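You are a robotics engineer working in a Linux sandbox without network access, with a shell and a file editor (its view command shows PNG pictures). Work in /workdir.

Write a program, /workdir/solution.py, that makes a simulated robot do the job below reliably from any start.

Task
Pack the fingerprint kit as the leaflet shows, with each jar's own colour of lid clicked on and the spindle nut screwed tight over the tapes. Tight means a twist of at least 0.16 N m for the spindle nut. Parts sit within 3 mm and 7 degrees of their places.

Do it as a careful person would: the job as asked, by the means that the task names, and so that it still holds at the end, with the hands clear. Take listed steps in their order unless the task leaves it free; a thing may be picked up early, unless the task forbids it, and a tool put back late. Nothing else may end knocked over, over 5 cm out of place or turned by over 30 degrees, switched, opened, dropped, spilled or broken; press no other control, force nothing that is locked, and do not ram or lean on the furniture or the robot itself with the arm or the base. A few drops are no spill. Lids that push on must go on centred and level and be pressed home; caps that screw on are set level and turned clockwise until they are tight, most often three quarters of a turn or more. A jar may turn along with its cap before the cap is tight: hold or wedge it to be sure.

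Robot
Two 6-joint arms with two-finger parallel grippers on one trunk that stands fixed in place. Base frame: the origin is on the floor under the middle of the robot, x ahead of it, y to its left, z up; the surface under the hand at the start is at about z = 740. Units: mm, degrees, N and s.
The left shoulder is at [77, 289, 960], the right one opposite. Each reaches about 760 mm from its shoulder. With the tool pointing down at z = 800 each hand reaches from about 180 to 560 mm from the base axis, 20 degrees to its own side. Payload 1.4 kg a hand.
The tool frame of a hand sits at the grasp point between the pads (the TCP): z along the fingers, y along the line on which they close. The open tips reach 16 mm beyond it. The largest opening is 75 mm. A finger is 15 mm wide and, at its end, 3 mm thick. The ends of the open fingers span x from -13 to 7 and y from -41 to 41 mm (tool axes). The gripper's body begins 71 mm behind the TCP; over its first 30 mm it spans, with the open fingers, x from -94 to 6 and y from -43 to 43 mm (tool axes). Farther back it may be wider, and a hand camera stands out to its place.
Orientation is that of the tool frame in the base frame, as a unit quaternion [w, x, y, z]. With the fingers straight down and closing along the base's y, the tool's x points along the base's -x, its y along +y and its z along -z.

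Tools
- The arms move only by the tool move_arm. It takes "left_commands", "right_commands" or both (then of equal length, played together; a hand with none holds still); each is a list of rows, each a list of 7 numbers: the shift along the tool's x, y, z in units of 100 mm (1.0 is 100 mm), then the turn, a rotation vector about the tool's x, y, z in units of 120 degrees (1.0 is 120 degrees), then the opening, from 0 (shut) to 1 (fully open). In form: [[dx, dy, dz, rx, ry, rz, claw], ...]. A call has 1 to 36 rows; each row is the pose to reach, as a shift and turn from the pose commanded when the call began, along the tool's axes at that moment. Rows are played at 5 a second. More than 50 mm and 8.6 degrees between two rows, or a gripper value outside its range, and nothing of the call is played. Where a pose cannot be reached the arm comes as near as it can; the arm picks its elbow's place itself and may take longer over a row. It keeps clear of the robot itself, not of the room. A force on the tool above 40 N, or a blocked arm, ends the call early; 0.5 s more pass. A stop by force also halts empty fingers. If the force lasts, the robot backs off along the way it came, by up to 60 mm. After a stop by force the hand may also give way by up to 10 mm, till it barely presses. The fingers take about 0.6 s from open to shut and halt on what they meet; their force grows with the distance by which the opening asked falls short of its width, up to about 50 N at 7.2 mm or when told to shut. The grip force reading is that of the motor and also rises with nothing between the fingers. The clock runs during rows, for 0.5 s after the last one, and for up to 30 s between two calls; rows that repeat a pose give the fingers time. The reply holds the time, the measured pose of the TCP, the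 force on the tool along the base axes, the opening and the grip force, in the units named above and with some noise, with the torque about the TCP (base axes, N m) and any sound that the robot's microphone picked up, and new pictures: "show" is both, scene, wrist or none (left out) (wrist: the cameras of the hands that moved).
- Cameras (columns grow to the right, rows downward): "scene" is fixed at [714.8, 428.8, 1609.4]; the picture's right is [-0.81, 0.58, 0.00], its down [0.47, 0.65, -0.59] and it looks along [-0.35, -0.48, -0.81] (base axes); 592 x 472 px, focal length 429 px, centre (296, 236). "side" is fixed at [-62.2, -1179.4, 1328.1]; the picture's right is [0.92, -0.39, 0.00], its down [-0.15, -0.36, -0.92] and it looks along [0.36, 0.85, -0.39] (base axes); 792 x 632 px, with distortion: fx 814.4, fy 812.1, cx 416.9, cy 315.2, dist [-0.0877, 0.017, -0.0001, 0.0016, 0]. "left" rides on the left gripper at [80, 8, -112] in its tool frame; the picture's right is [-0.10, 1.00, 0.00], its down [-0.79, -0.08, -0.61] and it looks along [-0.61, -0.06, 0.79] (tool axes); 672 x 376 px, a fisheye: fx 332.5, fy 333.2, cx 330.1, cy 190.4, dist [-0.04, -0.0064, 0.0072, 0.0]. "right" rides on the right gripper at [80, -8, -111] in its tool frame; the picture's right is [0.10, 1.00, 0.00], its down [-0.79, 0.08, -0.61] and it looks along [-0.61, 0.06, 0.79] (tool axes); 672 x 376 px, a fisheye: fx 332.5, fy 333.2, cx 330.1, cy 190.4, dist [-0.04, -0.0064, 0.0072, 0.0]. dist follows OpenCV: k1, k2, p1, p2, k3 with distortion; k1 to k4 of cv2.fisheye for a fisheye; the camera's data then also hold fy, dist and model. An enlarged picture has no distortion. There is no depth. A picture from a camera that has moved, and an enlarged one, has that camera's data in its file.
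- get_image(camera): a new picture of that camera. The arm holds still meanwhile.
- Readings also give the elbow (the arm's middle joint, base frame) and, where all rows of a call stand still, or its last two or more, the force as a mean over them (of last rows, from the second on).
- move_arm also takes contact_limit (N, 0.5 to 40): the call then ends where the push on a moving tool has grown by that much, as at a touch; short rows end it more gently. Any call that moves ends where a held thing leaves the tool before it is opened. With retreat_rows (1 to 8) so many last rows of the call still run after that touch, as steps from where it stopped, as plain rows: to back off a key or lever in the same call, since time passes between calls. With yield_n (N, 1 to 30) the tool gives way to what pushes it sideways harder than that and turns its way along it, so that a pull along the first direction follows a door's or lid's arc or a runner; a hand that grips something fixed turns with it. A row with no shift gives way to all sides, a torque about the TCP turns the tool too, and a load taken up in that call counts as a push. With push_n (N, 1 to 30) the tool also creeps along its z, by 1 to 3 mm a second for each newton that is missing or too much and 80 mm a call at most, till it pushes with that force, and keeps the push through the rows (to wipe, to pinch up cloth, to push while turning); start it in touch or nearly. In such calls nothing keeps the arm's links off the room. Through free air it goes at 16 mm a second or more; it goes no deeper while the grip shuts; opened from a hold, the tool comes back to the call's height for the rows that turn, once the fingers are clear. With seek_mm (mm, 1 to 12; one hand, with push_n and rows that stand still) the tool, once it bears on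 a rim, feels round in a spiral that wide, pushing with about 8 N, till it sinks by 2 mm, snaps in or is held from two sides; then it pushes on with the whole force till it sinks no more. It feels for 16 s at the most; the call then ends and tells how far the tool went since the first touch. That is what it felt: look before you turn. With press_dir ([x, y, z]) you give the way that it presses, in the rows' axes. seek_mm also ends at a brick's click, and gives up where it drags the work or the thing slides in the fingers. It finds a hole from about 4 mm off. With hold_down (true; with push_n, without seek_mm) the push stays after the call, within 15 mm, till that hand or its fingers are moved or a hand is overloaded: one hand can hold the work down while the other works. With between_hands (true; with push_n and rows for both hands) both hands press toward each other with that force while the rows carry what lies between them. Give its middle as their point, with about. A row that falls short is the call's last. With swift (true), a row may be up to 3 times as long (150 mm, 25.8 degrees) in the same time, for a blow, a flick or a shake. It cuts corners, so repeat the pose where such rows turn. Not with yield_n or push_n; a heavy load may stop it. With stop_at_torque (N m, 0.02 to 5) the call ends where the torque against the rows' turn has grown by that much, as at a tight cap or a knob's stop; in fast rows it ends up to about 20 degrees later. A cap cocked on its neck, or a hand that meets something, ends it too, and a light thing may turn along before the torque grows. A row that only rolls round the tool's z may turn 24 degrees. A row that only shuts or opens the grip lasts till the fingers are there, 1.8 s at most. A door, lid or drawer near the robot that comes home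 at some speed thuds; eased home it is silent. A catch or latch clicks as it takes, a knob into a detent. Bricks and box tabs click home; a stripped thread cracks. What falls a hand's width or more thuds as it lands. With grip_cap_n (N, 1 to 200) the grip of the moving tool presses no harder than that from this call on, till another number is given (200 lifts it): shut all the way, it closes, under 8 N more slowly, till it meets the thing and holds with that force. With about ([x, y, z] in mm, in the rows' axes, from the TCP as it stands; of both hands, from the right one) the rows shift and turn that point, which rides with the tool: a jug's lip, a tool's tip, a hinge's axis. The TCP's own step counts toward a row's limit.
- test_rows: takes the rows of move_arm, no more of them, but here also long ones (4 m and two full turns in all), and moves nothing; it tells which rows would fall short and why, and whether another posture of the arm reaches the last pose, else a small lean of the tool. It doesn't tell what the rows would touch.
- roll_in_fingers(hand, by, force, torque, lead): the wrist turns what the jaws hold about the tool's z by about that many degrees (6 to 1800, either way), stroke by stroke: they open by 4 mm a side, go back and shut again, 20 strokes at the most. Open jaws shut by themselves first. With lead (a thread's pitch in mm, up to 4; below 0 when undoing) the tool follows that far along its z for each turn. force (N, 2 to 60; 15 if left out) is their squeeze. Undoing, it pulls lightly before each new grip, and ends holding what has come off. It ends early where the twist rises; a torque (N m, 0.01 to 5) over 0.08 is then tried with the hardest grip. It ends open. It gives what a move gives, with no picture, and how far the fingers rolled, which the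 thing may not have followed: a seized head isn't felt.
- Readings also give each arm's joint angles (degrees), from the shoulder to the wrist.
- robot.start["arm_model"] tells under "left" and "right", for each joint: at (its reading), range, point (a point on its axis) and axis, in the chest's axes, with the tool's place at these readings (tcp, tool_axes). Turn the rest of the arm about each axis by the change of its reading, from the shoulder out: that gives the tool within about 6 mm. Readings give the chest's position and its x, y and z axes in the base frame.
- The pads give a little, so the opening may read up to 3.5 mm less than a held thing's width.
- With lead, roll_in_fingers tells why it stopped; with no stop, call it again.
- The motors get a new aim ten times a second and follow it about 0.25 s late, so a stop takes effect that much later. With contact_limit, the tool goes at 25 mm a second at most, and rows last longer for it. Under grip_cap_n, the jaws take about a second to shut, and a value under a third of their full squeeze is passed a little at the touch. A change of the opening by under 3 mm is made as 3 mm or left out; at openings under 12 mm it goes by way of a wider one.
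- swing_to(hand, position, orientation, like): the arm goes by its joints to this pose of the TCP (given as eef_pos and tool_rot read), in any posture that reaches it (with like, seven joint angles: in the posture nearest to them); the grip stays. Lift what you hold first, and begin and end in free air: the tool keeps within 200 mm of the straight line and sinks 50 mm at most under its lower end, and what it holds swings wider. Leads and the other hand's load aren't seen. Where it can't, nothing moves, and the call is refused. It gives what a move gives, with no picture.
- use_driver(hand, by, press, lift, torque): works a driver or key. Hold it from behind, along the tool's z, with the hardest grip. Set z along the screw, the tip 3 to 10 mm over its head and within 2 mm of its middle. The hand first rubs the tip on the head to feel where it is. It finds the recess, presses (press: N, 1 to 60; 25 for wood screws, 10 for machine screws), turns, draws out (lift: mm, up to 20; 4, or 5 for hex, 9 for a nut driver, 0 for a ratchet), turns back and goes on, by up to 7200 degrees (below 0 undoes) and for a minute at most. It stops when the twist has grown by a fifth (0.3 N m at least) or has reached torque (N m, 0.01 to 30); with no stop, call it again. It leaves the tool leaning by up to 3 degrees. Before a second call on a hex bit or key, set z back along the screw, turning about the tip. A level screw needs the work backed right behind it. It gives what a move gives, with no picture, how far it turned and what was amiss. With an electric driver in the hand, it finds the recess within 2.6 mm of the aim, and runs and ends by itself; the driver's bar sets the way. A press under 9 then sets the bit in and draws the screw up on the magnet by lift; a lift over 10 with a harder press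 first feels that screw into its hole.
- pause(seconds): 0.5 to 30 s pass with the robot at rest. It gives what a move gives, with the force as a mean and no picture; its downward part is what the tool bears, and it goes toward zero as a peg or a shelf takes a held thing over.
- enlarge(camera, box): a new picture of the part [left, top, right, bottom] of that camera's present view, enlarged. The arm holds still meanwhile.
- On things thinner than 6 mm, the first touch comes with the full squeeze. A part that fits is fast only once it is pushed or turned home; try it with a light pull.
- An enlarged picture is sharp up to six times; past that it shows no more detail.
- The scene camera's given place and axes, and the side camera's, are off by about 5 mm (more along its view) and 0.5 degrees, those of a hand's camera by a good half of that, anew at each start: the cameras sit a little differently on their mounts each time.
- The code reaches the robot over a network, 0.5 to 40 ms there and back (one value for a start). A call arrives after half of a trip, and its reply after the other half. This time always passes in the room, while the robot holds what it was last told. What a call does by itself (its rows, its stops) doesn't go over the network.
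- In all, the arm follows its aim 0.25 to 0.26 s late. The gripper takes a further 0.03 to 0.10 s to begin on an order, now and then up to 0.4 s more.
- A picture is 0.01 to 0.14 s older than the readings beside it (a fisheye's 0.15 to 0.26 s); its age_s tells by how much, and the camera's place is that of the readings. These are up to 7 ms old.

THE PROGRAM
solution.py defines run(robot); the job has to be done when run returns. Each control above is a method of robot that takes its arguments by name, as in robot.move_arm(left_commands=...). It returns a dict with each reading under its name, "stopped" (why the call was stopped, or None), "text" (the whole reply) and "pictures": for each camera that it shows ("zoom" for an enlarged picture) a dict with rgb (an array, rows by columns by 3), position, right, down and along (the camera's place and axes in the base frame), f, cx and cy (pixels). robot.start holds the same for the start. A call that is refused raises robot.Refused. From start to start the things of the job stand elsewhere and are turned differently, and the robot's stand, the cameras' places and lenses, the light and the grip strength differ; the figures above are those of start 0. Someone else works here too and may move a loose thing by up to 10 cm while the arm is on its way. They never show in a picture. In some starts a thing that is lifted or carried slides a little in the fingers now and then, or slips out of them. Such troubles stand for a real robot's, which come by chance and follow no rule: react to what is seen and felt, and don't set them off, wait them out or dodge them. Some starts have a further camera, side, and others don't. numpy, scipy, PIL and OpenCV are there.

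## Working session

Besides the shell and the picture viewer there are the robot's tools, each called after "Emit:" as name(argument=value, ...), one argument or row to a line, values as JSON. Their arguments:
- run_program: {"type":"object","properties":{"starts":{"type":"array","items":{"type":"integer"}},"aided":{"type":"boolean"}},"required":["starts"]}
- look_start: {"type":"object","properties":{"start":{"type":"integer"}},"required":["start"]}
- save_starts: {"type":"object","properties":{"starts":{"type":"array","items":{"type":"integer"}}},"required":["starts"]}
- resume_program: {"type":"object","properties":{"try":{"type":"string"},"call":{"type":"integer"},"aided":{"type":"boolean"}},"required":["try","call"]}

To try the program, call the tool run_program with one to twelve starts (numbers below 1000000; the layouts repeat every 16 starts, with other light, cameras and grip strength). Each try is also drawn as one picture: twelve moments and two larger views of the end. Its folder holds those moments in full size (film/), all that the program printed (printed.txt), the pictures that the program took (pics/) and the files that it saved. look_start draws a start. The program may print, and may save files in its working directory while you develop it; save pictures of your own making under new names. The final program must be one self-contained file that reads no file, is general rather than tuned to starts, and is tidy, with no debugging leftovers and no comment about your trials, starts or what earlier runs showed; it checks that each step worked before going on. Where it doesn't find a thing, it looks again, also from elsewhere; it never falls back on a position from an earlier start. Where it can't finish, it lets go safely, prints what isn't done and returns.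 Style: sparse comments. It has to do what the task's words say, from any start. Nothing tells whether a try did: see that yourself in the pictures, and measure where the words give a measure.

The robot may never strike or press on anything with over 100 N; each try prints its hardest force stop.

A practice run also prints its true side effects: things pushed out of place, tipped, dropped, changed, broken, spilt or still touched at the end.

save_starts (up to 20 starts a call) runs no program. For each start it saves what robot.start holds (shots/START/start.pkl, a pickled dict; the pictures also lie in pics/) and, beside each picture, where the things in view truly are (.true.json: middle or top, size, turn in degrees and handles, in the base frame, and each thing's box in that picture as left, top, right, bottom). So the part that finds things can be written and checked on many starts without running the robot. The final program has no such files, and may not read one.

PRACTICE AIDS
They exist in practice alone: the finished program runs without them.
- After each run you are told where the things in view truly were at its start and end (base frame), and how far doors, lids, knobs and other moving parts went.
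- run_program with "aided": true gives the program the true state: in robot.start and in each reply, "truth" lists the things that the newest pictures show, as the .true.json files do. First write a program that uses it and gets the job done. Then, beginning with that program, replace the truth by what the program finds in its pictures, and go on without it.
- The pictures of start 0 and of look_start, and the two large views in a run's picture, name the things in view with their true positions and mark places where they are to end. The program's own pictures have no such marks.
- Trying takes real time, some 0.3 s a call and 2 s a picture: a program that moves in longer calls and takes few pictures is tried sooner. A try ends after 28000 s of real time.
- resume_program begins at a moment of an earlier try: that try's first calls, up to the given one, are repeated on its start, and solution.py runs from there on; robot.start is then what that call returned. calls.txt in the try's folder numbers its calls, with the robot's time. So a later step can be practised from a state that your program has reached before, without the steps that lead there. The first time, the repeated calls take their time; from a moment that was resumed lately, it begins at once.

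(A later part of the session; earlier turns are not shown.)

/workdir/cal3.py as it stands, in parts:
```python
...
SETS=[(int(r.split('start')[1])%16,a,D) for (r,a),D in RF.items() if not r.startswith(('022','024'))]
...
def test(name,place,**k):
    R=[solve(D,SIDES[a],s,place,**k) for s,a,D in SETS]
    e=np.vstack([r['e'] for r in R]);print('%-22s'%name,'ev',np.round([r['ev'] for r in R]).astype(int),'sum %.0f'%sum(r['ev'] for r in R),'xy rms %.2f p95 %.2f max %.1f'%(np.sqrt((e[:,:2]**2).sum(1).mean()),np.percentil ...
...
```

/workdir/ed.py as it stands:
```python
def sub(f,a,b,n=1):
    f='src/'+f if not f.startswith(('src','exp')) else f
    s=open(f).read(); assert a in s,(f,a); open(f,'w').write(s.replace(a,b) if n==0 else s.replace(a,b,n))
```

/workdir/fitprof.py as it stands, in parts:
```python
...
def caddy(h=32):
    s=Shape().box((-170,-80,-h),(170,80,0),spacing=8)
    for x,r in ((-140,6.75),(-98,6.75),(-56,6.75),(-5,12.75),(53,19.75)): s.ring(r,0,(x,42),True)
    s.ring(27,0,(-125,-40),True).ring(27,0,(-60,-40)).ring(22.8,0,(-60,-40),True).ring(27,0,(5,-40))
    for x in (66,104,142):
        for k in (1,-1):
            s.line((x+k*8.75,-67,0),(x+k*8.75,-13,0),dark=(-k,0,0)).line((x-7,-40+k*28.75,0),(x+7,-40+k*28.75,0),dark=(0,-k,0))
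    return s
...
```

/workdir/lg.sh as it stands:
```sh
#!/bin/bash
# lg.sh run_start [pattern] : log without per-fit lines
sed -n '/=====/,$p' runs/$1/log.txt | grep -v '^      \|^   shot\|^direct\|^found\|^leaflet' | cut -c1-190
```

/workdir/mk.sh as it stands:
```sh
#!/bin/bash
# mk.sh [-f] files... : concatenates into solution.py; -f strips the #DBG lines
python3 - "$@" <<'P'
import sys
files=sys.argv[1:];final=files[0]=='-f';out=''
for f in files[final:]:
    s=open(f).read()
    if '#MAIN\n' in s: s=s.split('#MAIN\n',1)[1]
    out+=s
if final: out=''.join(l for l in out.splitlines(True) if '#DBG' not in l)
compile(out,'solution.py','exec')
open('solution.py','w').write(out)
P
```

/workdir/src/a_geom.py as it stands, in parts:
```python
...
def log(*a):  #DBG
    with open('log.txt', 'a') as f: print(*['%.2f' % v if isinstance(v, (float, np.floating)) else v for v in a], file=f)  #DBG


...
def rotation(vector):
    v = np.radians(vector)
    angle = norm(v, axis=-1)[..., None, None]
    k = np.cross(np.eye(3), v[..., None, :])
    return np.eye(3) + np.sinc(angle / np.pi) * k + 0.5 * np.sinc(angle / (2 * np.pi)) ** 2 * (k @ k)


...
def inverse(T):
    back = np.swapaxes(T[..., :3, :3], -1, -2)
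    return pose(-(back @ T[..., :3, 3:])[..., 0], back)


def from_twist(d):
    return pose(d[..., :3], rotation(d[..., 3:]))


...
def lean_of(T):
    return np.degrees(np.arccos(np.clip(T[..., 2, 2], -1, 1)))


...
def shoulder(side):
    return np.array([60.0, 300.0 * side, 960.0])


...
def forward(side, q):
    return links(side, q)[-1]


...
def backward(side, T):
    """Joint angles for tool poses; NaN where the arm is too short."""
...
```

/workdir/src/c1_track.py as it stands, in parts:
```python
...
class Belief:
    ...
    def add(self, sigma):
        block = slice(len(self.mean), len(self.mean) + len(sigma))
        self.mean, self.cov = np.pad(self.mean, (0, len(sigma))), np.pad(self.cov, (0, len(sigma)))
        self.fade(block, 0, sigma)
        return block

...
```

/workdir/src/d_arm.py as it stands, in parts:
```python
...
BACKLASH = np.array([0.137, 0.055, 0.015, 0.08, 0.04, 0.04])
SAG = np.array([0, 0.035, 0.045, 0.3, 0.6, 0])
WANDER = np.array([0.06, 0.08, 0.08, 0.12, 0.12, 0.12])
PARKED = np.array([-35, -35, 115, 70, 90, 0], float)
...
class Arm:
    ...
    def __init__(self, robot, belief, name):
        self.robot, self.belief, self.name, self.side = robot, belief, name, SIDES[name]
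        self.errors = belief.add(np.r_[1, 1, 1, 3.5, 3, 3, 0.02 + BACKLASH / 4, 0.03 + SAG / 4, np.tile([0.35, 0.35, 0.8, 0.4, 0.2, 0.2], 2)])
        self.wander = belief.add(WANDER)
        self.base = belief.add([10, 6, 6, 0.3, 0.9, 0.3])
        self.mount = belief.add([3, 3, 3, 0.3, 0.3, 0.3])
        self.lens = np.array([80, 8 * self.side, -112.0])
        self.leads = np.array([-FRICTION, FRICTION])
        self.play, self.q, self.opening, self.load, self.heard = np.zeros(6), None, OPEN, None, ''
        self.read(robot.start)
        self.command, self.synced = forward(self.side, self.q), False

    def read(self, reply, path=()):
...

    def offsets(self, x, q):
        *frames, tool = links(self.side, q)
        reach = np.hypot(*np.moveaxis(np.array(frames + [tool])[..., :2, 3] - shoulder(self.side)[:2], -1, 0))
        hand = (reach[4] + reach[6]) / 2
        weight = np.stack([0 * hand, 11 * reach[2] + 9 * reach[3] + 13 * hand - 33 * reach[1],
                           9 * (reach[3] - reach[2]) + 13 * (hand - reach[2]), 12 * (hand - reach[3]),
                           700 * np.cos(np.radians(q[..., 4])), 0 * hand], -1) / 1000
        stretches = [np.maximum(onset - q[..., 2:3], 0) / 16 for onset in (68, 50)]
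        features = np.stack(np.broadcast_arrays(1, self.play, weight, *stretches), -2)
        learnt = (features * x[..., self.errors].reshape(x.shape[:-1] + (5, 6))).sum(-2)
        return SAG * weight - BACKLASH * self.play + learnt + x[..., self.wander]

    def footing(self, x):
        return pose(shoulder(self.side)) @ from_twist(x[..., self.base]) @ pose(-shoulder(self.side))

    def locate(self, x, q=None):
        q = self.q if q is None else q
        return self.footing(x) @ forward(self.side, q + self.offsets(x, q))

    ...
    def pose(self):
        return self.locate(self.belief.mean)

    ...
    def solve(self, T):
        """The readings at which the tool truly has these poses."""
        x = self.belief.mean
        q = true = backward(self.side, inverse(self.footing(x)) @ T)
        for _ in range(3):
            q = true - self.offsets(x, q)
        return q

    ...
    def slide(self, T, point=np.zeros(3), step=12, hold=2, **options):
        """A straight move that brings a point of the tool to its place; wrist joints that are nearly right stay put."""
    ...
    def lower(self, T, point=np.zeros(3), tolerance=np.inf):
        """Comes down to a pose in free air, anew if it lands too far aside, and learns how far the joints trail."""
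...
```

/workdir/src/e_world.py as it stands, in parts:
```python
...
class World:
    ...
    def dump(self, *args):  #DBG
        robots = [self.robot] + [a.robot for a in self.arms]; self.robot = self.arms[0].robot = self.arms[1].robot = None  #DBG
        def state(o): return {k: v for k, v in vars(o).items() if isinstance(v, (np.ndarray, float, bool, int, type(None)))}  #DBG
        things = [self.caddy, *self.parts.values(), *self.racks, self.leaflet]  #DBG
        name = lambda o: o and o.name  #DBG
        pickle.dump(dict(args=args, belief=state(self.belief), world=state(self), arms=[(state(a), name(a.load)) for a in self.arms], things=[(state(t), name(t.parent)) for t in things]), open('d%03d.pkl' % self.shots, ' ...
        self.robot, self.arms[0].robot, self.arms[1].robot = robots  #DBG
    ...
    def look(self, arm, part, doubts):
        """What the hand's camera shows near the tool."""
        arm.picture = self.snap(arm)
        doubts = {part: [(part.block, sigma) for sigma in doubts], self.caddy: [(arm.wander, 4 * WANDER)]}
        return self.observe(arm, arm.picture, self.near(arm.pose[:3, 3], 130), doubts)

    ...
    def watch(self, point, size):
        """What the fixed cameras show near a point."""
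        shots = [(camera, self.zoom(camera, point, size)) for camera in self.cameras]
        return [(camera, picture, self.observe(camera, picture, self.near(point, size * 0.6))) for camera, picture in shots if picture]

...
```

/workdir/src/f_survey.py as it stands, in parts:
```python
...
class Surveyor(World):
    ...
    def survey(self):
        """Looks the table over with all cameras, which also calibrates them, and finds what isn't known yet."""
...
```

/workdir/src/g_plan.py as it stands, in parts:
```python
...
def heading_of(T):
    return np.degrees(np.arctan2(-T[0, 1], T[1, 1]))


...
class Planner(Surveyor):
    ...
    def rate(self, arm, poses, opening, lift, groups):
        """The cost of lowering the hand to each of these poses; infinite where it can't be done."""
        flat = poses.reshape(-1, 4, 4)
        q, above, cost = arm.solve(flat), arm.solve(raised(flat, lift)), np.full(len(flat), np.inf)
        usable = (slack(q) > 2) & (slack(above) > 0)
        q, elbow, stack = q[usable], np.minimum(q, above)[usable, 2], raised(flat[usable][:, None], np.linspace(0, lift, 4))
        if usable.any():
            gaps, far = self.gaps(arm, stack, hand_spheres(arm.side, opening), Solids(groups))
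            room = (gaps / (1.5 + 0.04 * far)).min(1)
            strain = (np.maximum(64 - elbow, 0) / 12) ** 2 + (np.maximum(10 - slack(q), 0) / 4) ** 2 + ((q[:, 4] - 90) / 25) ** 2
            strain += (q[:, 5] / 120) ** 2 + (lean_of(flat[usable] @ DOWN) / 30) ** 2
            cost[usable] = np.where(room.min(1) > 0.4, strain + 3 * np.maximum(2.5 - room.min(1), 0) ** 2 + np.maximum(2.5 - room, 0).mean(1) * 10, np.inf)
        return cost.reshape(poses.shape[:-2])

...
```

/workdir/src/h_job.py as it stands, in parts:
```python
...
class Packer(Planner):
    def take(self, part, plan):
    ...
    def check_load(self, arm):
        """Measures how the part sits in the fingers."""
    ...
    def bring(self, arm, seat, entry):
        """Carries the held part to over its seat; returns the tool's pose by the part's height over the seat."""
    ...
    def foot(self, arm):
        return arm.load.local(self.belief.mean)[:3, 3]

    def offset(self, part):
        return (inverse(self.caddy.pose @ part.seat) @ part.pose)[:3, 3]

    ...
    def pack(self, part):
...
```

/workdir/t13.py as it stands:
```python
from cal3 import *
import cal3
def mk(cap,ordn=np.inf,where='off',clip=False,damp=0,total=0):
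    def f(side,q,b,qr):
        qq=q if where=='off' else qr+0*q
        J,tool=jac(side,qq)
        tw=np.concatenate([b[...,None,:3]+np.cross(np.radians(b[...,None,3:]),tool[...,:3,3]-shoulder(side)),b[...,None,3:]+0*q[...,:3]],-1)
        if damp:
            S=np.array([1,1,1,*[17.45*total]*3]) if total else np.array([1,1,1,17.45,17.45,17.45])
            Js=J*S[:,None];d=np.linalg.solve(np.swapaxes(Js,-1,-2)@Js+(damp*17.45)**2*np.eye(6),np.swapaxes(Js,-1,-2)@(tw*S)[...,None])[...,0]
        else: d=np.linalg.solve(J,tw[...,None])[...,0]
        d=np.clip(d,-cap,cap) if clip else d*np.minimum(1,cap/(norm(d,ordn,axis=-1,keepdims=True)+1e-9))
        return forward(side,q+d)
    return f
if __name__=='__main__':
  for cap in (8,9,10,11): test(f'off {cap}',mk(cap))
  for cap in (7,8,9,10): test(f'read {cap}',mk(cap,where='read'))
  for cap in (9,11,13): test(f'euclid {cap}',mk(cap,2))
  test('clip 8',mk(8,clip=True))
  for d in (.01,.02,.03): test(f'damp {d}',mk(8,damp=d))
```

```bash
cd /workdir; cat > t14.py <<'E'
from t13 import *
R=test('read 8.6',mk(8.6,where='read'))
for r,(s,a,D) in zip(R,SETS): print(s,a,'off',r['x'][:6],'base',r['x'][18:24],'w',r['x'][12:18],'chi',np.median(r['chi']).round(1))
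test('no base rot',mk(8.6,where='read'),base=[12,8,6,.01,.01,.01])
test('wide',mk(8.6,where='read'),base=[12,12,12,1,1,1])
test('stretch .3',mk(8.6,where='read'),stretch=.3)
test('W.5',mk(8.6,where='read'),Wd=WANDER*.5)
test('W.7',mk(8.6,where='read'),Wd=WANDER*.7)
test('W1.5',mk(8.6,where='read'),Wd=WANDER*1.5)
a=lambda q:np.radians(q-[0,30,90,50,90,0])
test('sin',mk(8.6,where='read'),extra=lambda side,q:([np.sin(a(q)),np.cos(a(q))-1],[np.full(6,.15)]*2))
test('sin2',mk(8.6,where='read'),extra=lambda side,q:([np.sin(2*a(q)),np.cos(2*a(q))],[np.full(6,.1)]*2))
E
timeout 570 python3 t14.py
```

```text
read 8.6               ev [582 512 560 523 526 523 242 401 244 394 249 407] sum 5163 xy rms 0.77 p95 1.42 max 3.0 dq [0.08 0.14 0.21 0.18 0.1  0.1 ]
0 left off [ 0.2  -0.05 -0.02 -2.17 -0.77 -2.48] base [-4.54  1.2   1.61  0.14 -0.4  -0.02] w [ 0.   -0.01  0.   -0.03 -0.02  0.  ] chi 1.8
0 right off [0.41 0.72 0.17 4.31 0.79 1.84] base [19.36 -2.64 -4.39  0.16 -1.47 -0.16] w [ 0.    0.01 -0.    0.01  0.08  0.  ] chi 1.7
1 left off [-0.17  0.21  0.13  3.07  1.23 -1.11] base [13.06 -2.22 -3.32 -0.14 -0.93 -0.36] w [ 0.   -0.   -0.    0.03  0.09  0.  ] chi 1.8
1 right off [ 0.24  0.18  0.18 -0.45  1.33 -1.74] base [-0.39  4.77 -1.57  0.05 -0.89  0.02] w [ 0.    0.01 -0.01 -0.01  0.07  0.  ] chi 1.7
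3 left off [-0.51  0.14 -0.02 -1.16 -2.35  1.74] base [-2.35  3.86  0.35  0.04 -0.77  0.05] w [ 0.    0.01 -0.01  0.02  0.1   0.  ] chi 1.7
3 right off [-0.66  0.53 -0.08 -0.04 -2.3   1.68] base [-0.6  -3.88 -2.92 -0.24 -1.28 -0.06] w [ 0.    0.01 -0.01  0.02  0.01  0.  ] chi 1.6
2 left off [-0.11  0.25 -0.49  3.26  0.11  0.77] base [11.47 -0.99 -4.44 -0.09 -0.85 -0.08] w [0.   0.   0.   0.03 0.01 0.  ] chi 0.9
2 right off [1.33 0.78 0.25 5.57 0.69 3.18] base [24.87 -1.45 -4.73  0.13 -1.4  -0.81] w [ 0.   -0.02  0.01  0.08 -0.    0.  ] chi 2.4
2 left off [ 0.02  0.66 -0.75  3.37  0.24  1.38] base [11.81 -0.29 -4.22 -0.1  -1.06 -0.07] w [ 0.   -0.01 -0.    0.04 -0.    0.  ] chi 1.2
2 right off [1.14 0.73 0.3  5.41 0.62 2.88] base [24.54 -1.09 -4.79  0.05 -1.44 -0.94] w [ 0.   -0.01  0.    0.04 -0.01  0.  ] chi 1.7
2 left off [-0.04  0.6  -0.58  3.18  0.23  1.11] base [10.63 -0.52 -1.99 -0.13 -0.89 -0.04] w [ 0.   -0.    0.    0.04 -0.    0.  ] chi 1.6
2 right off [1.28 0.75 0.32 5.21 0.63 3.11] base [24.68 -0.85 -4.84  0.   -1.39 -0.93] w [ 0.   -0.01  0.01  0.08 -0.03  0.  ] chi 2.3
no base rot            ev [ 650  932  728  670  662 1042  300  624  319  647  311  653] sum 7539 xy rms 1.18 p95 2.30 max 5.7 dq [0.12 0.17 0.29 0.22 0.32 0.19]
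wide                   ev [586 516 563 526 530 527 246 398 248 389 253 402] sum 5184 xy rms 0.78 p95 1.50 max 2.9 dq [0.08 0.15 0.21 0.18 0.1  0.1 ]
stretch .3             ev [588 511 568 532 535 526 251 402 248 393 256 401] sum 5211 xy rms 0.78 p95 1.46 max 3.6 dq [0.08 0.15 0.21 0.18 0.1  0.1 ]
W.5                    ev [575 443 510 465 494 451 211 409 229 357 238 393] sum 4775 xy rms 0.77 p95 1.52 max 2.8 dq [0.08 0.15 0.22 0.19 0.1  0.1 ]
W.7                    ev [550 451 505 463 476 460 222 386 230 362 237 385] sum 4726 xy rms 0.77 p95 1.49 max 2.8 dq [0.08 0.15 0.21 0.18 0.1  0.1 ]
W1.5                   ev [680 625 673 638 636 646 275 449 274 453 276 460] sum 6084 xy rms 0.78 p95 1.38 max 3.2 dq [0.08 0.14 0.21 0.18 0.1  0.1 ]
sin                    ev [589 520 567 532 534 534 245 398 246 398 251 405] sum 5220 xy rms 0.77 p95 1.49 max 3.1 dq [0.08 0.15 0.21 0.18 0.1  0.1 ]
sin2                   ev [592 518 570 531 533 537 246 505 248 400 252 410] sum 5344 xy rms 0.91 p95 1.69 max 5.6 dq [0.09 0.16 0.23 0.18 0.1  0.11]
```

```bash
cd /workdir; cat > t15.py <<'E'
from cal3 import *
def mk2(cap,mean):
    def f(side,q,b,qr):
        b=b+mean
        d=(backward(side,pose(.01*b[...,None,:3])@forward(side,qr))-qr)*100
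        d=d*np.minimum(1,cap/(abs(d).max(-1,keepdims=True)+1e-9))
        return (pose(shoulder(side))@pose(turn=rotation(b[...,3:]))@pose(-shoulder(side)))[...,None,:,:]@forward(side,q+d)
    return f
for cap in (8,8.6,9.2):
  R=test('rigid rot',mk2(cap,np.array([0,0,-3,0,-1,0.])),base=[12,5,3,.15,.35,.4],Wd=WANDER*.7)
for r,(s,a,D) in zip(R,SETS): print(s,a,'off',r['x'][:6],'base',r['x'][18:24],'play',r['x'][6:12],'mount',r['x'][24:30])
r=R[7]
for i in np.argsort(-r['q'][:,2]): print(r['q'][i].round(0),r['dq'][i],r['e'][i].round(1))
E
timeout 570 python3 t15.py
```

```text
rigid rot              ev [548 527 570 457 470 453 215 635 222 635 230 659] sum 5620 xy rms 1.07 p95 1.88 max 7.1 dq [0.1  0.18 0.28 0.19 0.12 0.15]
rigid rot              ev [548 525 562 457 470 453 215 596 221 599 229 620] sum 5496 xy rms 1.02 p95 1.78 max 6.7 dq [0.09 0.17 0.27 0.19 0.12 0.15]
rigid rot              ev [548 527 557 457 470 453 215 569 220 575 229 589] sum 5409 xy rms 0.99 p95 1.76 max 6.4 dq [0.09 0.17 0.26 0.19 0.12 0.14]
0 left off [ 0.19 -0.08 -0.03 -2.09 -0.76 -2.48] base [-4.56  1.09  4.08  0.08  0.57 -0.03] play [ 0.01 -0.01  0.   -0.01  0.01  0.01] mount [-2.52 -1.4   4.01 -0.14 -0.21  0.05]
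0 right off [0.48 0.91 0.12 4.29 0.78 1.82] base [20.77 -4.33 -1.05  0.12 -0.56  0.09] play [ 0.   -0.09  0.    0.01 -0.02  0.  ] mount [2.47 0.05 0.57 0.09 0.09 0.01]
1 left off [-0.01  0.28  0.13  2.94  1.22 -1.11] base [11.89 -3.58  0.77 -0.13  0.07 -0.01] play [-0.   -0.   -0.01 -0.01  0.03  0.02] mount [ 2.34  0.73 -3.8   0.11  0.07 -0.  ]
1 right off [ 0.25  0.17  0.19 -0.42  1.33 -1.76] base [-0.27  4.62  1.13  0.08  0.1   0.04] play [ 0.   -0.02 -0.   -0.01  0.01 -0.01] mount [ 2.33  1.27 -3.86 -0.12 -0.01 -0.05]
3 left off [-0.51  0.11  0.02 -1.15 -2.36  1.76] base [-2.56  3.57  3.09  0.05  0.22  0.08] play [0.01 0.01 0.   0.   0.   0.  ] mount [ 1.17 -3.16 -2.28  0.04 -0.17  0.05]
3 right off [-0.66  0.55 -0.07 -0.   -2.29  1.68] base [-0.91 -3.54 -0.1  -0.25 -0.29 -0.12] play [-0.02 -0.    0.    0.    0.01  0.  ] mount [ 3.26  3.85 -3.28 -0.16 -0.01 -0.07]
2 left off [ 0.05  0.32 -0.49  3.24  0.12  0.77] base [12.   -0.55 -1.1  -0.09  0.09 -0.01] play [ 0.   -0.    0.    0.   -0.   -0.04] mount [-0.07  2.93  0.88 -0.04  0.18 -0.07]
2 right off [1.01 0.59 0.28 5.38 0.72 3.32] base [26.68 -6.03  3.32  0.2  -0.35  0.18] play [ 0.07  0.05  0.01  0.02 -0.03 -0.01] mount [ 1.71 -1.6   1.35  0.41 -0.01  0.07]
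2 left off [ 0.13  0.76 -0.82  3.44  0.25  1.37] base [12.22  0.1  -1.46 -0.09 -0.12 -0.03] play [-0.01 -0.    0.01 -0.01 -0.01 -0.03] mount [ 3.24  0.25 -3.26  0.09 -0.21 -0.01]
2 right off [0.78 0.62 0.19 5.34 0.63 3.  ] base [26.42 -6.13  3.48  0.11 -0.39  0.13] play [ 0.02  0.04  0.03  0.01 -0.02  0.01] mount [ 1.37 -2.66  1.87  0.   -0.25  0.09]
2 left off [ 0.02  0.7  -0.78  3.35  0.27  1.09] base [10.85 -0.17 -0.23 -0.13  0.04 -0.01] play [-0.01  0.01  0.01 -0.01 -0.01 -0.05] mount [ 3.73 -0.58 -4.31  0.31 -0.02  0.01]
2 right off [0.89 0.66 0.3  5.08 0.66 3.25] base [26.46 -5.47  3.1   0.09 -0.31  0.15] play [-0.02  0.05  0.01  0.   -0.02  0.  ] mount [ 1.66 -1.93  2.72  0.4  -0.11  0.07]
[ -7.  -8. 115.  72.  90.  -7.] [ 0.2   0.01  0.38 -0.3  -0.03  0.61] [-0.4  1.3 -1.6]
[ 47.   5. 109.  30.  90.  -2.] [-0.04 -0.8   1.39 -0.31  0.47  0.04] [-2.6 -5.  -2.4]
[-37.   9.  97.  69.  90. -30.] [-0.17 -0.67  0.75  0.12 -0.23  0.16] [-3.3  2.2  0.5]
[36.  9. 97. 69. 90. 12.] [ 0.23  0.15  0.04  0.07 -0.09  0.49] [-1.4  1.2 -0.8]
[-17.  23.  84.  67.  90. -95.] [-0.09 -0.43  0.7  -0.52 -0.2   0.36] [-0.9  0.2 -0.4]
[ 48.  30.  79.  72. 102. -65.] [ 0.13  0.24 -0.25 -0.23  0.36  0.66] [ 1.2  1.2 -0.3]
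[14. 26. 78. 70. 89. 70.] [ 0.09 -0.6   0.84 -0.59  0.38  0.31] [-0.4 -0.7  0.1]
[ 14.  41.  72.  67.  90. -18.] [ 0.07  0.23 -0.4   0.09  0.05  0.05] [ 1.1  0.6 -0.1]
[ 14.  43.  69.  69.  90. -18.] [ 0.06  0.06 -0.27 -0.09 -0.03  0.06] [1.4 0.9 0.3]
[ 30.  40.  68.  72.  90. -18.] [ 0.12 -0.03 -0.3   0.07  0.06  0.23] [0.6 1.2 1.3]
[-3. 33. 68. 65. 89. -6.] [-0.   -0.28 -0.08  0.04  0.38  0.25] [ 0.3 -1.1  2.4]
[ 14.  45.  65.  70.  90. -18.] [ 0.03  0.05 -0.2   0.    0.1  -0.07] [0.9 0.  0.4]
[ 29.  43.  64.  73.  90. -18.] [-0.07 -0.23  0.07  0.02  0.08  0.14] [ 0.2 -0.6  1.4]
[ 29.  44.  61.  74.  90. -18.] [-0.11 -0.03 -0.18  0.13  0.02  0.13] [ 0.5 -0.5  0.9]
[ 14.  47.  61.  72.  90. -18.] [-0.08 -0.05 -0.07  0.07 -0.02  0.02] [ 0.2 -0.4  0.6]
[ 14.  50.  57.  74.  90. -18.] [-0.13  0.13 -0.25  0.13  0.03 -0.14] [ 0.5 -1.   0.1]
[ 29.  47.  56.  77.  90. -18.] [-0.11 -0.03 -0.07  0.07  0.06 -0.06] [ 0.5 -0.9  0.5]
[ 29.  50.  52.  79.  90. -18.] [-0.09  0.04 -0.11  0.06 -0.11  0.02] [ 0.2 -0.2  0.1]
[ 14.  52.  51.  76.  90. -18.] [ 0.01  0.09 -0.13  0.07 -0.08 -0.12] [ 0.   0.3 -0.2]
[ 29.  51.  50.  79.  90. -18.] [-0.02 -0.    0.04  0.07 -0.07 -0.07] [-0.4 -0.2 -0.1]
[ 14.  53.  50.  77.  90. -18.] [ 0.07  0.02  0.09 -0.05  0.05 -0.22] [-0.2  0.1 -0.5]
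[ 14.  55.  46.  79.  90. -18.] [ 0.01  0.06  0.15 -0.04 -0.1  -0.2 ] [-0.6  0.1 -1. ]
[ 29.  53.  46.  81.  90. -18.] [-0.01  0.1  -0.12  0.18 -0.17 -0.11] [-0.6  0.1 -0.1]
[ 29.  54.  44.  81.  90. -18.] [ 0.02  0.13 -0.11  0.09 -0.05 -0.16] [-0.2  0.1 -0.5]
[ 14.  57.  43.  80.  90. -18.] [ 0.02  0.1   0.02  0.1  -0.01 -0.26] [-0.6 -0.1 -0.6]
[ 29.  56.  40.  81.  90. -18.] [ 0.1   0.08  0.05 -0.06 -0.2  -0.2 ] [-0.6  1.1 -0.9]
[ 14.  59.  39.  81.  90. -18.] [ 0.1   0.13  0.11 -0.02 -0.09 -0.27] [-0.7  0.7 -1.3]
[ 14.  61.  35.  81.  90. -18.] [ 0.19  0.16  0.08  0.07 -0.06 -0.37] [-1.1  1.2 -1.5]
```

```bash
cd /workdir; python3 - <<'E'
from ed import sub
f='d_arm.py'
sub(f,"WANDER = np.array([0.06, 0.08, 0.08, 0.12, 0.12, 0.12])","WANDER = np.array([0.05, 0.06, 0.06, 0.09, 0.09, 0.09])\nFOOTING = np.array([0, 0, -3, 0, -1.0, 0])")
sub(f,"np.r_[1, 1, 1, 3.5, 3, 3, 0.02 + BACKLASH / 4, 0.03 + SAG / 4, np.tile([0.35, 0.35, 0.8, 0.4, 0.2, 0.2], 2)]","np.r_[0.8, 0.7, 0.7, 3.5, 3, 3, 0.02 + BACKLASH / 4, 0.03 + SAG / 4]")
sub(f,"belief.add([10, 6, 6, 0.3, 0.9, 0.3])","belief.add([13, 7, 4, 0.3, 0.5, 0.5])")
sub(f,'''    def offsets(self, x, q):
''','''    def offsets(self, x, q):
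        """True joint angles less their readings: zero errors, play, sag, and a shift of the arm's foot that fades at full stretch."""
''')
sub(f,'''        stretches = [np.maximum(onset - q[..., 2:3], 0) / 16 for onset in (68, 50)]
        features = np.stack(np.broadcast_arrays(1, self.play, weight, *stretches), -2)
        learnt = (features * x[..., self.errors].reshape(x.shape[:-1] + (5, 6))).sum(-2)
        return SAG * weight - BACKLASH * self.play + learnt + x[..., self.wander]

    def footing(self, x):
        return pose(shoulder(self.side)) @ from_twist(x[..., self.base]) @ pose(-shoulder(self.side))
''','''        zero, play, sag = np.split(x[..., self.errors], 3, -1)
        nudge = pose(shoulder(self.side)) @ from_twist(0.01 * (FOOTING + x[..., self.base])) @ pose(-shoulder(self.side))
        shift = 100 * (backward(self.side, nudge @ tool) - q)
        shift *= 8.6 / np.maximum(abs(shift).max(-1, keepdims=True), 8.6)
        return zero + (play - BACKLASH) * self.play + (sag + SAG) * weight + shift + x[..., self.wander]
''')
sub(f,"return self.footing(x) @ forward(self.side, q + self.offsets(x, q))","return forward(self.side, q + self.offsets(x, q))")
sub(f,'''        x = self.belief.mean
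        q = true = backward(self.side, inverse(self.footing(x)) @ T)
        for _ in range(3):
            q = true - self.offsets(x, q)
''','''        q = true = backward(self.side, T)
        for _ in range(6):
            q = true - self.offsets(self.belief.mean, q)
''')
sub('e_world.py',"(arm.wander, 4 * WANDER)","(arm.wander, 5 * WANDER)")
sub('g_plan.py',"(np.maximum(64 - elbow, 0) / 12) ** 2","(np.maximum(60 - elbow, 0) / 14) ** 2")
E
cat > exp_nut2.py <<'E'
#MAIN
class P2(Packer):
    def state(self, arm, part, tag):
        log(tag, 'off', self.offset(part), 'lean', lean_of(part.pose), 'head', heading_of(arm.pose), 'F', arm.force, 'T', arm.torque, 'w', arm.width, 'lag', arm.aim - arm.q, arm.heard)
def run(robot):
    w=P2(robot);w.survey()
    for name in ('lower tape','upper tape'):
        part=w.parts[name];log('=====',part.name);w.dump();w.pack(part)
    part=w.parts['spindle nut'];log('=====',part.name);w.dump()
    plan=w.plan(part);w.take(part,plan);arm=plan.arm
    target=w.bring(arm,lambda: w.caddy.pose@part.seat,14)
    w.dump(arm.name,plan.grasp)
    entry=14
    for height, tolerance in ((entry + 13, np.inf), (entry + 3, 1.)):
        w.check_load(arm)
        w.state(arm,part,'align')
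        arm.lower(target(height), w.foot(arm), tolerance)
    w.check_load(arm)
    w.state(arm,part,'align')
    for h in (11,8,5,2):
        arm.slide(target(h), w.foot(arm), step=3)
        w.state(arm,part,'down %d'%h)
        if w.offset(part)[2]>h+1.5: break
    w.check_load(arm); w.state(arm,part,'seen')
    w.watch(part.pose[:3,3],120)
    arm.read(robot.pause(seconds=0.5))
    w.dump(arm.name,plan.grasp)
E
./mk.sh src/[a-h]*.py exp_nut2.py
```

```text
(no output)
```

Emit:
run_program(
  starts=[2,0],
)

```text
start 2: the program ran to its end; ended at 192 s after 108 calls; force stops 0; side effects: fk nut is still touched; picture: runs/026_start2/film.png
truly, at the start (base frame, mm): kit caddy middle [481.0, -86.0, 788.0], turned -87.0 degrees; powder jar middle [310.0, -34.0, 763.0], turned -91.0 degrees; powder jar middle [380.0, 157.0, 763.0], turned 69.0 degrees; powder jar middle [332.0, 50.0, 763.0], turned -22.0 degrees; powder brush middle [573.0, 254.0, 813.0], turned -109.0 degrees; powder brush middle [538.0, 156.0, 813.0], turned -109.0 degrees; magnetic wand middle [556.0, 205.0, 797.0], turned -109.0 degrees; card pack middle [551.0, -418.0, 781.0], turned -88.0 degrees; card pack middle [553.0, -466.0, 781.0], turned -88.0 degrees; ink box middle [550.0, -370.0, 781.0], turned -88.0 degrees; ultraviolet torch middle [547.0, -546.0, 783.0], turned -129.0 degrees; brass loupe middle [322.0, -279.0, 762.0], turned -85.0 degrees; lifting tape roll middle [661.0, -351.0, 752.0], turned 177.0 degrees; lifting tape roll middle [452.0, -401.0, 752.0], turned 12.0 degrees; jar lid middle [629.0, 52.0, 747.0], turned -69.0 degrees; jar lid middle [295.0, 241.0, 747.0], turned -149.0 degrees
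truly, at the end (base frame, mm): kit caddy middle [481.0, -86.0, 788.0], turned -87.0 degrees; powder jar middle [310.0, -34.0, 763.0], turned -91.0 degrees; powder jar middle [380.0, 157.0, 763.0], turned 69.0 degrees; powder jar middle [332.0, 50.0, 763.0], turned -22.0 degrees; powder brush middle [573.0, 254.0, 813.0], turned -109.0 degrees; powder brush middle [538.0, 156.0, 813.0], turned -109.0 degrees; magnetic wand middle [556.0, 205.0, 797.0], turned -109.0 degrees; card pack middle [551.0, -418.0, 781.0], turned -88.0 degrees; card pack middle [553.0, -466.0, 781.0], turned -88.0 degrees; ink box middle [550.0, -370.0, 781.0], turned -88.0 degrees; ultraviolet torch middle [547.0, -546.0, 783.0], turned -129.0 degrees; brass loupe middle [322.0, -279.0, 762.0], turned -85.0 degrees; lifting tape roll middle [529.0, -209.0, 786.0], turned -162.0 degrees; lifting tape roll middle [529.0, -209.0, 810.0], turned 160.0 degrees; jar lid middle [629.0, 52.0, 747.0], turned -69.0 degrees; jar lid middle [295.0, 241.0, 747.0], turned -149.0 degrees

start 0: the program ran to its end; ended at 189 s after 107 calls; force stops 0; side effects: fk nut is still touched; picture: runs/026_start0/film.png
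truly, at the start (base frame, mm): kit caddy middle [383.0, -36.0, 788.0], turned 5.0 degrees; powder jar middle [244.0, 143.0, 763.0], turned -52.0 degrees; powder jar middle [378.0, 354.0, 763.0], turned -165.0 degrees; powder jar middle [554.0, 276.0, 763.0], turned 99.0 degrees; powder brush middle [454.0, 245.0, 813.0], turned -94.0 degrees; powder brush middle [447.0, 141.0, 813.0], turned -94.0 degrees; magnetic wand middle [451.0, 193.0, 797.0], turned -94.0 degrees; card pack middle [407.0, -379.0, 781.0], turned -120.0 degrees; card pack middle [383.0, -421.0, 781.0], turned -120.0 degrees; ink box middle [431.0, -337.0, 781.0], turned -120.0 degrees; ultraviolet torch middle [553.0, -347.0, 783.0], turned 137.0 degrees; brass loupe middle [547.0, -223.0, 762.0], turned -136.0 degrees; lifting tape roll middle [271.0, -316.0, 752.0], turned 0.0 degrees; lifting tape roll middle [232.0, -424.0, 752.0], turned -110.0 degrees; jar lid middle [370.0, 265.0, 747.0], turned 87.0 degrees; jar lid middle [360.0, 162.0, 747.0], turned -32.0 degrees
truly, at the end (base frame, mm): kit caddy middle [383.0, -36.0, 788.0], turned 5.0 degrees; powder jar middle [244.0, 143.0, 763.0], turned -52.0 degrees; powder jar middle [378.0, 354.0, 763.0], turned -165.0 degrees; powder jar middle [554.0, 276.0, 763.0], turned 99.0 degrees; powder brush middle [454.0, 245.0, 813.0], turned -94.0 degrees; powder brush middle [447.0, 141.0, 813.0], turned -94.0 degrees; magnetic wand middle [451.0, 193.0, 797.0], turned -94.0 degrees; card pack middle [407.0, -379.0, 781.0], turned -120.0 degrees; card pack middle [383.0, -421.0, 781.0], turned -120.0 degrees; ink box middle [431.0, -337.0, 781.0], turned -120.0 degrees; ultraviolet torch middle [553.0, -347.0, 783.0], turned 137.0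 degrees; brass loupe middle [547.0, -223.0, 762.0], turned -136.0 degrees; lifting tape roll middle [504.0, 15.0, 786.0], turned -91.0 degrees; lifting tape roll middle [503.0, 16.0, 810.0], turned -141.0 degrees; jar lid middle [370.0, 265.0, 747.0], turned 87.0 degrees; jar lid middle [360.0, 162.0, 747.0], turned -32.0 degrees
```

```bash
cd /workdir; ./lg.sh 026_start2 | grep -v 'colour\|travel'; ./lg.sh 026_start0| grep -v 'colour\|travel'; grep 'caddy' runs/026_start2/log.txt | tail -22 | cut -c1-130; tail -2 runs/026_start*/calls.txt
```

```text
===== lower tape
plan lower tape 7.92 right Grip(width=54, tips=5, heading=None) pitch 35.00 heading -12.00 site None q [-4.3  60.89 65.76 11.97 93.86  3.19]
    lower [ 0.06  0.95 -0.58] dq [-0.77  2.2   0.8  -3.11  0.   -1.06] err [ 0.06 -0.24  0.44 -0.37 -0.12 -0.06]
    lower [-1.1  -1.12 -1.67] dq [ 0.11  2.54  1.99 -4.66  0.    0.  ] err [ 0.04 -0.21  0.16 -0.26 -0.02 -0.02]
    lower [-0.98 -1.05 -0.14] dq [ 0.09  0.46  0.88 -1.53  0.    0.  ] err [ 0.05 -0.   -0.17  0.2  -0.11  0.  ]
  gripped 52.90 off [ 1.68 -1.17  0.67 -0.08  0.12 -0.07]
  in hand [ 1.16  0.42  1.72 -0.26 -0.07  0.03] 52.90
  bring 1 5.57 9.13 [ 11.63  31.89 112.53  -5.44  90.6   -0.74]
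  align [ 3.56 -2.1  88.55] 0.25 +- [0.36 0.13 0.21 0.16 0.15 0.82]
    lower [-1.99 -0.49 -1.68] dq [ 0.44  2.81  2.5  -5.48  0.    0.  ] err [-0.1   0.05 -0.36  0.07 -0.12 -0.11]
  align [ 0.86 -1.27 61.58] 0.22 +- [0.31 0.11 0.17 0.15 0.14 0.91]
    lower [-1.6  -0.59 -1.99] dq [ 0.11  1.1   0.68 -1.92  0.    0.  ] err [ 0.07 -0.1  -0.21  0.    0.06  0.01]
    lower [ 0.07  0.26 -0.26] dq [ 0.02  0.31  1.36 -1.86  0.    0.  ] err [ 0.14 -0.28  0.22  0.01  0.13  0.04]
  entered [-0.13 -1.18 41.49] 42 force [0.1 0.4 2. ]
  down [-0.36  0.57 -0.38] force [-1.  -0.4  5.2]
  seated True [-0.02  0.81  0.18] 0.15 caddy [480.32 -88.89 773.72]
===== upper tape
plan upper tape 3.74 right Grip(width=54, tips=5, heading=None) pitch 5.00 heading -84.00 site None q [-19.54  40.44 100.24  31.45  94.31  61.38]
    lower [-0.64 -0.78 -0.26] dq [ 0.25  2.97  0.77 -3.42  0.    0.  ] err [ 0.2  -0.09  0.05  0.19  0.13  0.  ]
    lower [-1.01 -0.19 -1.49] dq [ 0.16  3.46  1.84 -5.28  0.    0.  ] err [ 0.07 -0.12 -0.19  0.28  0.01 -0.01]
  gripped 53.00 off [-0.37  0.35  1.97 -0.12 -0.24  0.29]
  in hand [ 1.25  0.02  2.91  0.05 -0.08  0.21] 53.00
  bring 1 0.91 62.98 [ 13.7   52.33  64.07  54.21  85.47 -52.16]
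  align [-0.41 -0.41 65.22] 0.29 +- [0.15 0.19 0.25 0.2  0.22 1.45]
    lower [ 0.47 -0.72  0.29] dq [ 0.08 -0.14  6.36 -6.3   0.    0.69] err [-0.1  -0.05  0.07  0.13 -0.01  0.04]
  align [-0.68 -0.7  37.81] 0.37 +- [0.12 0.17 0.24 0.19 0.17 1.45]
    lower [1.34 0.82 0.77] dq [-0.05  0.    2.04 -2.28  0.    0.  ] err [-0.09 -0.13  0.4  -0.09  0.03 -0.08]
    lower [-0.13  0.13 -0.01] dq [-0.04  0.18  0.82 -0.84  0.    0.  ] err [-0.03  0.02 -0.27  0.37 -0.    0.  ]
  entered [-0.13  0.38 19.44] 18 force [-1.3  0.1  2.3]
  down [ 0.99  0.21 -0.94] force [2.  0.8 6.6]
  seated True [0.34 0.5  0.34] 0.59 caddy [481.11 -88.46 773.76]
===== spindle nut
plan spindle nut 8.69 right Grip(width=36, tips=4, heading=None) pitch -5.00 heading 24.00 site None q [ -1.07  48.35  87.88  42.57  91.39 -27.77]
    lower [-0.24 -0.95 -0.65] dq [ 0.16  1.97  1.67 -3.56  0.    0.39] err [ 0.09  0.15 -0.41  0.43  0.03  0.25]
    lower [-0.47 -1.87 -0.04] dq [ 0.43  2.89  0.79 -3.51  0.64  0.  ] err [ 0.12 -0.21  0.3  -0.32 -0.08 -0.4 ]
    lower [1.26 0.45 2.08] dq [-0.07  0.53  0.76 -1.66  0.    0.  ] err [ 0.09 -0.11  0.43 -0.24  0.02  0.  ]
  gripped 34.70 off [ 0.98  0.86  0.32 -0.01  0.13 -0.13]
  in hand [ 0.61  0.02  0.47  0.05  0.17 -0.12] 34.70
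  bring 1 3.38 -80.77 [ 3.69 47.85 68.22 58.37 84.43 81.54]
align off [ 1.49  2.81 40.7 ] lean 0.70 head -80.84 F [-6.7 -0.1 -0.9] T [-0.07 -0.01  0.05] w 34.70 lag [-0.09 -0.39  1.01 -0.   -0.48  0.29] 
    lower [ 0.51 -1.14 -2.4 ] dq [ 0.04 -1.02  5.18 -4.3  -0.67  0.  ] err [-0.06 -0.46  0.5  -0.1  -0.57 -0.01]
align off [ 0.89  0.11 24.43] lean 0.60 head -80.95 F [ 8.2 -0.1 -0.1] T [-0.05  0.02  0.03] w 34.70 lag [-0.02 -0.76  0.71 -0.59 -0.97  0.28] 
    lower [ 0.17  0.6  -1.4 ] dq [ 0.16 -0.41  2.48 -2.49  0.    0.  ] err [ 0.06 -0.41  0.3  -0.13  0.35  0.  ]
align off [-1.02  0.09 15.83] lean 0.45 head -80.79 F [ 9.   0.1 -0.8] T [-0.08  0.06  0.  ] w 34.70 lag [ 0.11 -0.77  0.57 -0.64 -0.61  0.28] 
down 11 off [-0.66  1.4  13.12] lean 0.26 head -80.88 F [5.9 1.  0.4] T [-0.06  0.06  0.03] w 34.70 lag [-0.03 -0.76  1.17 -1.1  -0.65  0.24] 
seen off [-0.96  0.9  12.53] lean 0.32 head -80.80 F [5.9 1.  0.4] T [-0.06  0.06  0.03] w 34.70 lag [-0.03 -0.76  1.17 -1.1  -0.65  0.24] 
===== lower tape
plan lower tape 7.78 right Grip(width=54, tips=5, heading=None) pitch -15.00 heading 12.00 site None q [  0.94  30.41 127.98  32.42  92.15 -12.36]
    lower [-0.77  0.26 -0.56] dq [-0.25  3.17  1.19 -4.17  0.    0.  ] err [ 0.08  0.14 -0.41  0.37 -0.19  0.02]
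    lower [-0.78  0.12 -0.76] dq [-0.19  5.49  0.77 -6.15  0.    0.  ] err [-0.19 -0.17 -0.11  0.15 -0.01 -0.01]
  gripped 52.40 off [-0.39 -0.09  0.96 -0.17 -0.03  0.21]
  in hand [ 0.47  0.27  0.93  0.18 -0.23  0.23] 52.40
  bring 1 4.74 -78.87 [ 27.41  61.12  57.75  51.87  74.14 105.07]
  align [-4.1   0.87 87.23] 0.62 +- [0.19 0.18 0.24 0.28 0.24 1.45]
    lower [-0.67  0.41  1.86] dq [-0.06 -0.23  6.26 -6.53  0.    0.  ] err [-0.05 -0.16  0.75 -0.6  -0.03 -0.2 ]
  align [-1.83  1.53 64.26] 0.25 +- [0.15 0.15 0.21 0.21 0.21 1.45]
    lower [-1.32  1.4  -0.94] dq [-0.18  0.05  2.59 -2.84  0.    0.  ] err [-0.02 -0.08 -0.09  0.05  0.04 -0.06]
    lower [-1.63 -0.54 -0.7 ] dq [-0.22  0.17  1.15 -1.3   0.    0.  ] err [-0.03 -0.02 -0.25 -0.01  0.01 -0.01]
    lower [-1.28 -0.74 -0.01] dq [-0.01  0.18  1.11 -1.38  0.    0.  ] err [-0.03  0.01 -0.12 -0.11 -0.03  0.01]
  entered [-0.03 -0.32 43.07] 42 force [-0.5 -1.3  2.4]
  down [-0.53  0.37 -1.48] force [-10.2  -4.4   1.5]
  seated True [ 0.7  -0.76 -0.28] 0.70 caddy [380.36 -34.71 774.13]
===== upper tape
plan upper tape 6.49 right Grip(width=54, tips=5, heading=None) pitch -20.00 heading -48.00 site None q [-42.41  34.41 122.06  38.85  87.97   3.81]
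    lower [-0.32 -0.12 -0.52] dq [-0.3   2.99  1.2  -4.16  0.62  0.  ] err [ 0.08 -0.03 -0.08  0.15 -0.01  0.14]
    lower [-0.2  -0.54 -0.08] dq [ 0.03  5.    0.76 -5.73  0.    0.  ] err [-0.02 -0.1   0.13 -0.08 -0.03  0.15]
  gripped 53.50 off [-1.24 -0.67  0.17  0.18  0.02 -0.1 ]
  in hand [-1.3   0.01  0.63 -0.17 -0.    0.04] 53.50
  bring 1 3.34 -78.64 [ 25.8   58.56  58.93  52.16  69.29 103.67]
  align [-0.78 -0.86 63.1 ] 0.17 +- [0.15 0.12 0.2  0.23 0.22 0.71]
    lower [-0.09 -0.24 -0.21] dq [ 0.16  0.52  4.69 -5.25  0.    0.  ] err [-0.    0.03 -0.11  0.11 -0.03 -0.33]
  align [-0.38 -0.43 39.01] 0.22 +- [0.13 0.11 0.19 0.21 0.21 0.71]
    lower [0.3  0.41 0.28] dq [ 0.04  0.39  1.6  -2.14  0.    0.  ] err [-0.02 -0.24  0.54 -0.37  0.01 -0.04]
  entered [-0.    0.48 17.91] 18 force [-0.4 -0.9  1.7]
  down [-0.49  0.32 -1.22] force [-0.4 -0.4  3.4]
  seated True [-0.05  0.35 -0.28] 0.79 caddy [380.32 -34.84 774.12]
===== spindle nut
plan spindle nut 7.95 right Grip(width=36, tips=4, heading=None) pitch 25.00 heading 36.00 site None q [ 26.75   9.84 154.21 -13.22  85.15  -9.9 ]
    lower [-0.03  0.31  0.47] dq [ 0.32  5.22  2.02 -7.46  0.    0.  ] err [-0.05  0.04  0.13 -0.31  0.02 -0.  ]
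    lower [-0.39  0.36  0.62] dq [ 0.07  6.72  1.87 -8.7   0.    0.  ] err [-0.1   0.18  0.03 -0.31 -0.04 -0.05]
  gripped 34.60 off [ 0.4   0.46 -0.27  0.25 -0.02  0.  ]
  in hand [ 0.27  0.68  0.35  0.06 -0.17  0.15] 34.60
  bring 1 2.46 41.26 [36.14 49.55 64.62 35.85 86.61 -5.99]
align off [ 0.65 -0.76 41.94] lean 0.40 head 41.77 F [-8.8 -6.3 -1.3] T [ 0.06 -0.04  0.01] w 34.60 lag [ 0.1   0.39 -0.37  0.57  0.27  0.1 ] 
    lower [ 0.51 -1.26 -0.11] dq [ 0.12  0.59  2.3  -2.64  0.    0.  ] err [-0.03  0.11 -0.27  0.28 -0.12  0.  ]
align off [-0.38 -0.69 26.65] lean 0.48 head 41.81 F [-0.5 -0.4  2.7] T [0.01 0.08 0.02] w 34.60 lag [ 0.01  0.42 -0.15 -0.4   0.15  0.1 ] 
    lower [0.53 0.66 2.46] dq [-0.   -0.05  2.42 -2.84  0.    0.57] err [-0.03 -0.06  0.64 -0.51  0.02 -0.1 ]
    lower [-0.85 -0.23  0.64] dq [-0.02  0.26  0.92 -0.98  0.    0.  ] err [-0.07 -0.16  0.24 -0.32 -0.01 -0.09]
align off [-1.03  0.07 17.54] lean 0.40 head 41.21 F [-1.6 -1.   0.4] T [-0.04  0.07  0.05] w 34.60 lag [-0.09  0.18  0.37 -1.    0.14  0.23] 
down 11 off [-0.5   0.09  9.65] lean 0.27 head 41.15 F [-3.1 -3.3  0.9] T [-0.03  0.04  0.05] w 34.60 lag [-0.14  0.14  0.36 -0.93  0.03  0.29] 
down 8 off [-0.66  0.23  8.05] lean 0.12 head 41.13 F [-1.8 -1.2 -0.8] T [-0.06 -0.05 -0.01] w 34.60 lag [ 0.04 -0.13  0.06 -0.75  0.08  0.22] 
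down 5 off [0.01 0.32 6.62] lean 0.17 head 41.08 F [3.3 2.5 8.5] T [-0.18  0.16  0.01] w 34.60 lag [-0.02  0.61  0.02 -0.82 -0.02  0.22] 
seen off [0.04 0.02 7.95] lean 0.26 head 41.14 F [3.3 2.5 8.5] T [-0.18  0.16  0.01] w 34.60 lag [-0.02  0.61  0.02 -0.82 -0.02  0.22] 
      scene caddy ok share 0.93 n 642 shown 1.00 sur 0.14 [ 0.01 -0.   -0.01  0.    0.   -0.  ]
      scene caddy ok share 0.92 n 625 shown 0.99 sur 0.19 [ 0.03 -0.01 -0.05 -0.   -0.    0.  ]
      side caddy ok share 0.91 n 627 shown 1.00 sur 0.30 [ 0.03  0.01 -0.03 -0.01 -0.   -0.  ]
      side caddy ok share 0.92 n 633 shown 1.00 sur 0.30 [ 0.02  0.01 -0.01 -0.   -0.   -0.  ]
      right caddy ok share 0.87 n 376 shown 0.64 sur 2.62 [-1.38 -0.88 -0.4  -0.22  0.11  0.08]
      right caddy ok share 0.93 n 354 shown 0.57 sur 2.17 [-0.54 -0.7   0.01 -0.09 -0.02  0.06]
      right caddy ok share 0.94 n 384 shown 0.61 sur 1.43 [-0.48 -0.01  0.49  0.    0.04  0.  ]
  seated True [-0.02  0.81  0.18] 0.15 caddy [480.32 -88.89 773.72]
      right caddy ok share 0.94 n 346 shown 0.54 sur 2.80 [ 0.64  2.43  0.49  0.19  0.12 -0.27]
      right caddy ok share 0.91 n 305 shown 0.48 sur 5.37 [ 0.94  1.96  1.22  0.23  0.03 -0.17]
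      right caddy ok share 0.95 n 319 shown 0.48 sur 1.10 [ 1.17  2.06  1.64  0.31  0.12 -0.24]
      right caddy ok share 0.90 n 380 shown 0.61 sur 2.27 [-0.98  0.79  0.16  0.14  0.08  0.01]
  seated True [0.34 0.5  0.34] 0.59 caddy [481.11 -88.46 773.76]
      right caddy ok share 0.88 n 422 shown 0.70 sur 2.81 [-1.07 -1.25  0.01 -0.09 -0.05  0.11]
      right caddy ok share 0.87 n 406 shown 0.69 sur 0.88 [-0.11 -0.02  0.19  0.02 -0.01 -0.  ]
      right caddy ok share 0.89 n 423 shown 0.70 sur 2.12 [ 0.44  0.44  0.11  0.09  0.04 -0.05]
      right caddy ok share 0.94 n 154 shown 0.24 sur 1.96 [-0.58  1.21  0.8   0.16  0.09 -0.07]
      right caddy ok share 0.97 n 144 shown 0.22 sur 2.10 [-0.31  1.05  0.42  0.16  0.01 -0.04]
      right caddy ok share 0.96 n 147 shown 0.22 sur 2.97 [ 0.74  0.12 -0.22 -0.01 -0.13 -0.04]
      right caddy ok share 0.97 n 149 shown 0.22 sur 2.96 [ 0.54  0.6   0.33  0.1  -0.1  -0.03]
      scene caddy ok share 1.00 n 219 shown 0.32 sur 1.33 [ 0.04 -0.05 -0.05 -0.01 -0.01 -0.01]
      side caddy ok share 1.00 n 223 shown 0.32 sur 1.14 [-0.02  0.02  0.03  0.   -0.01  0.01]tail: option used in invalid context -- 2
```

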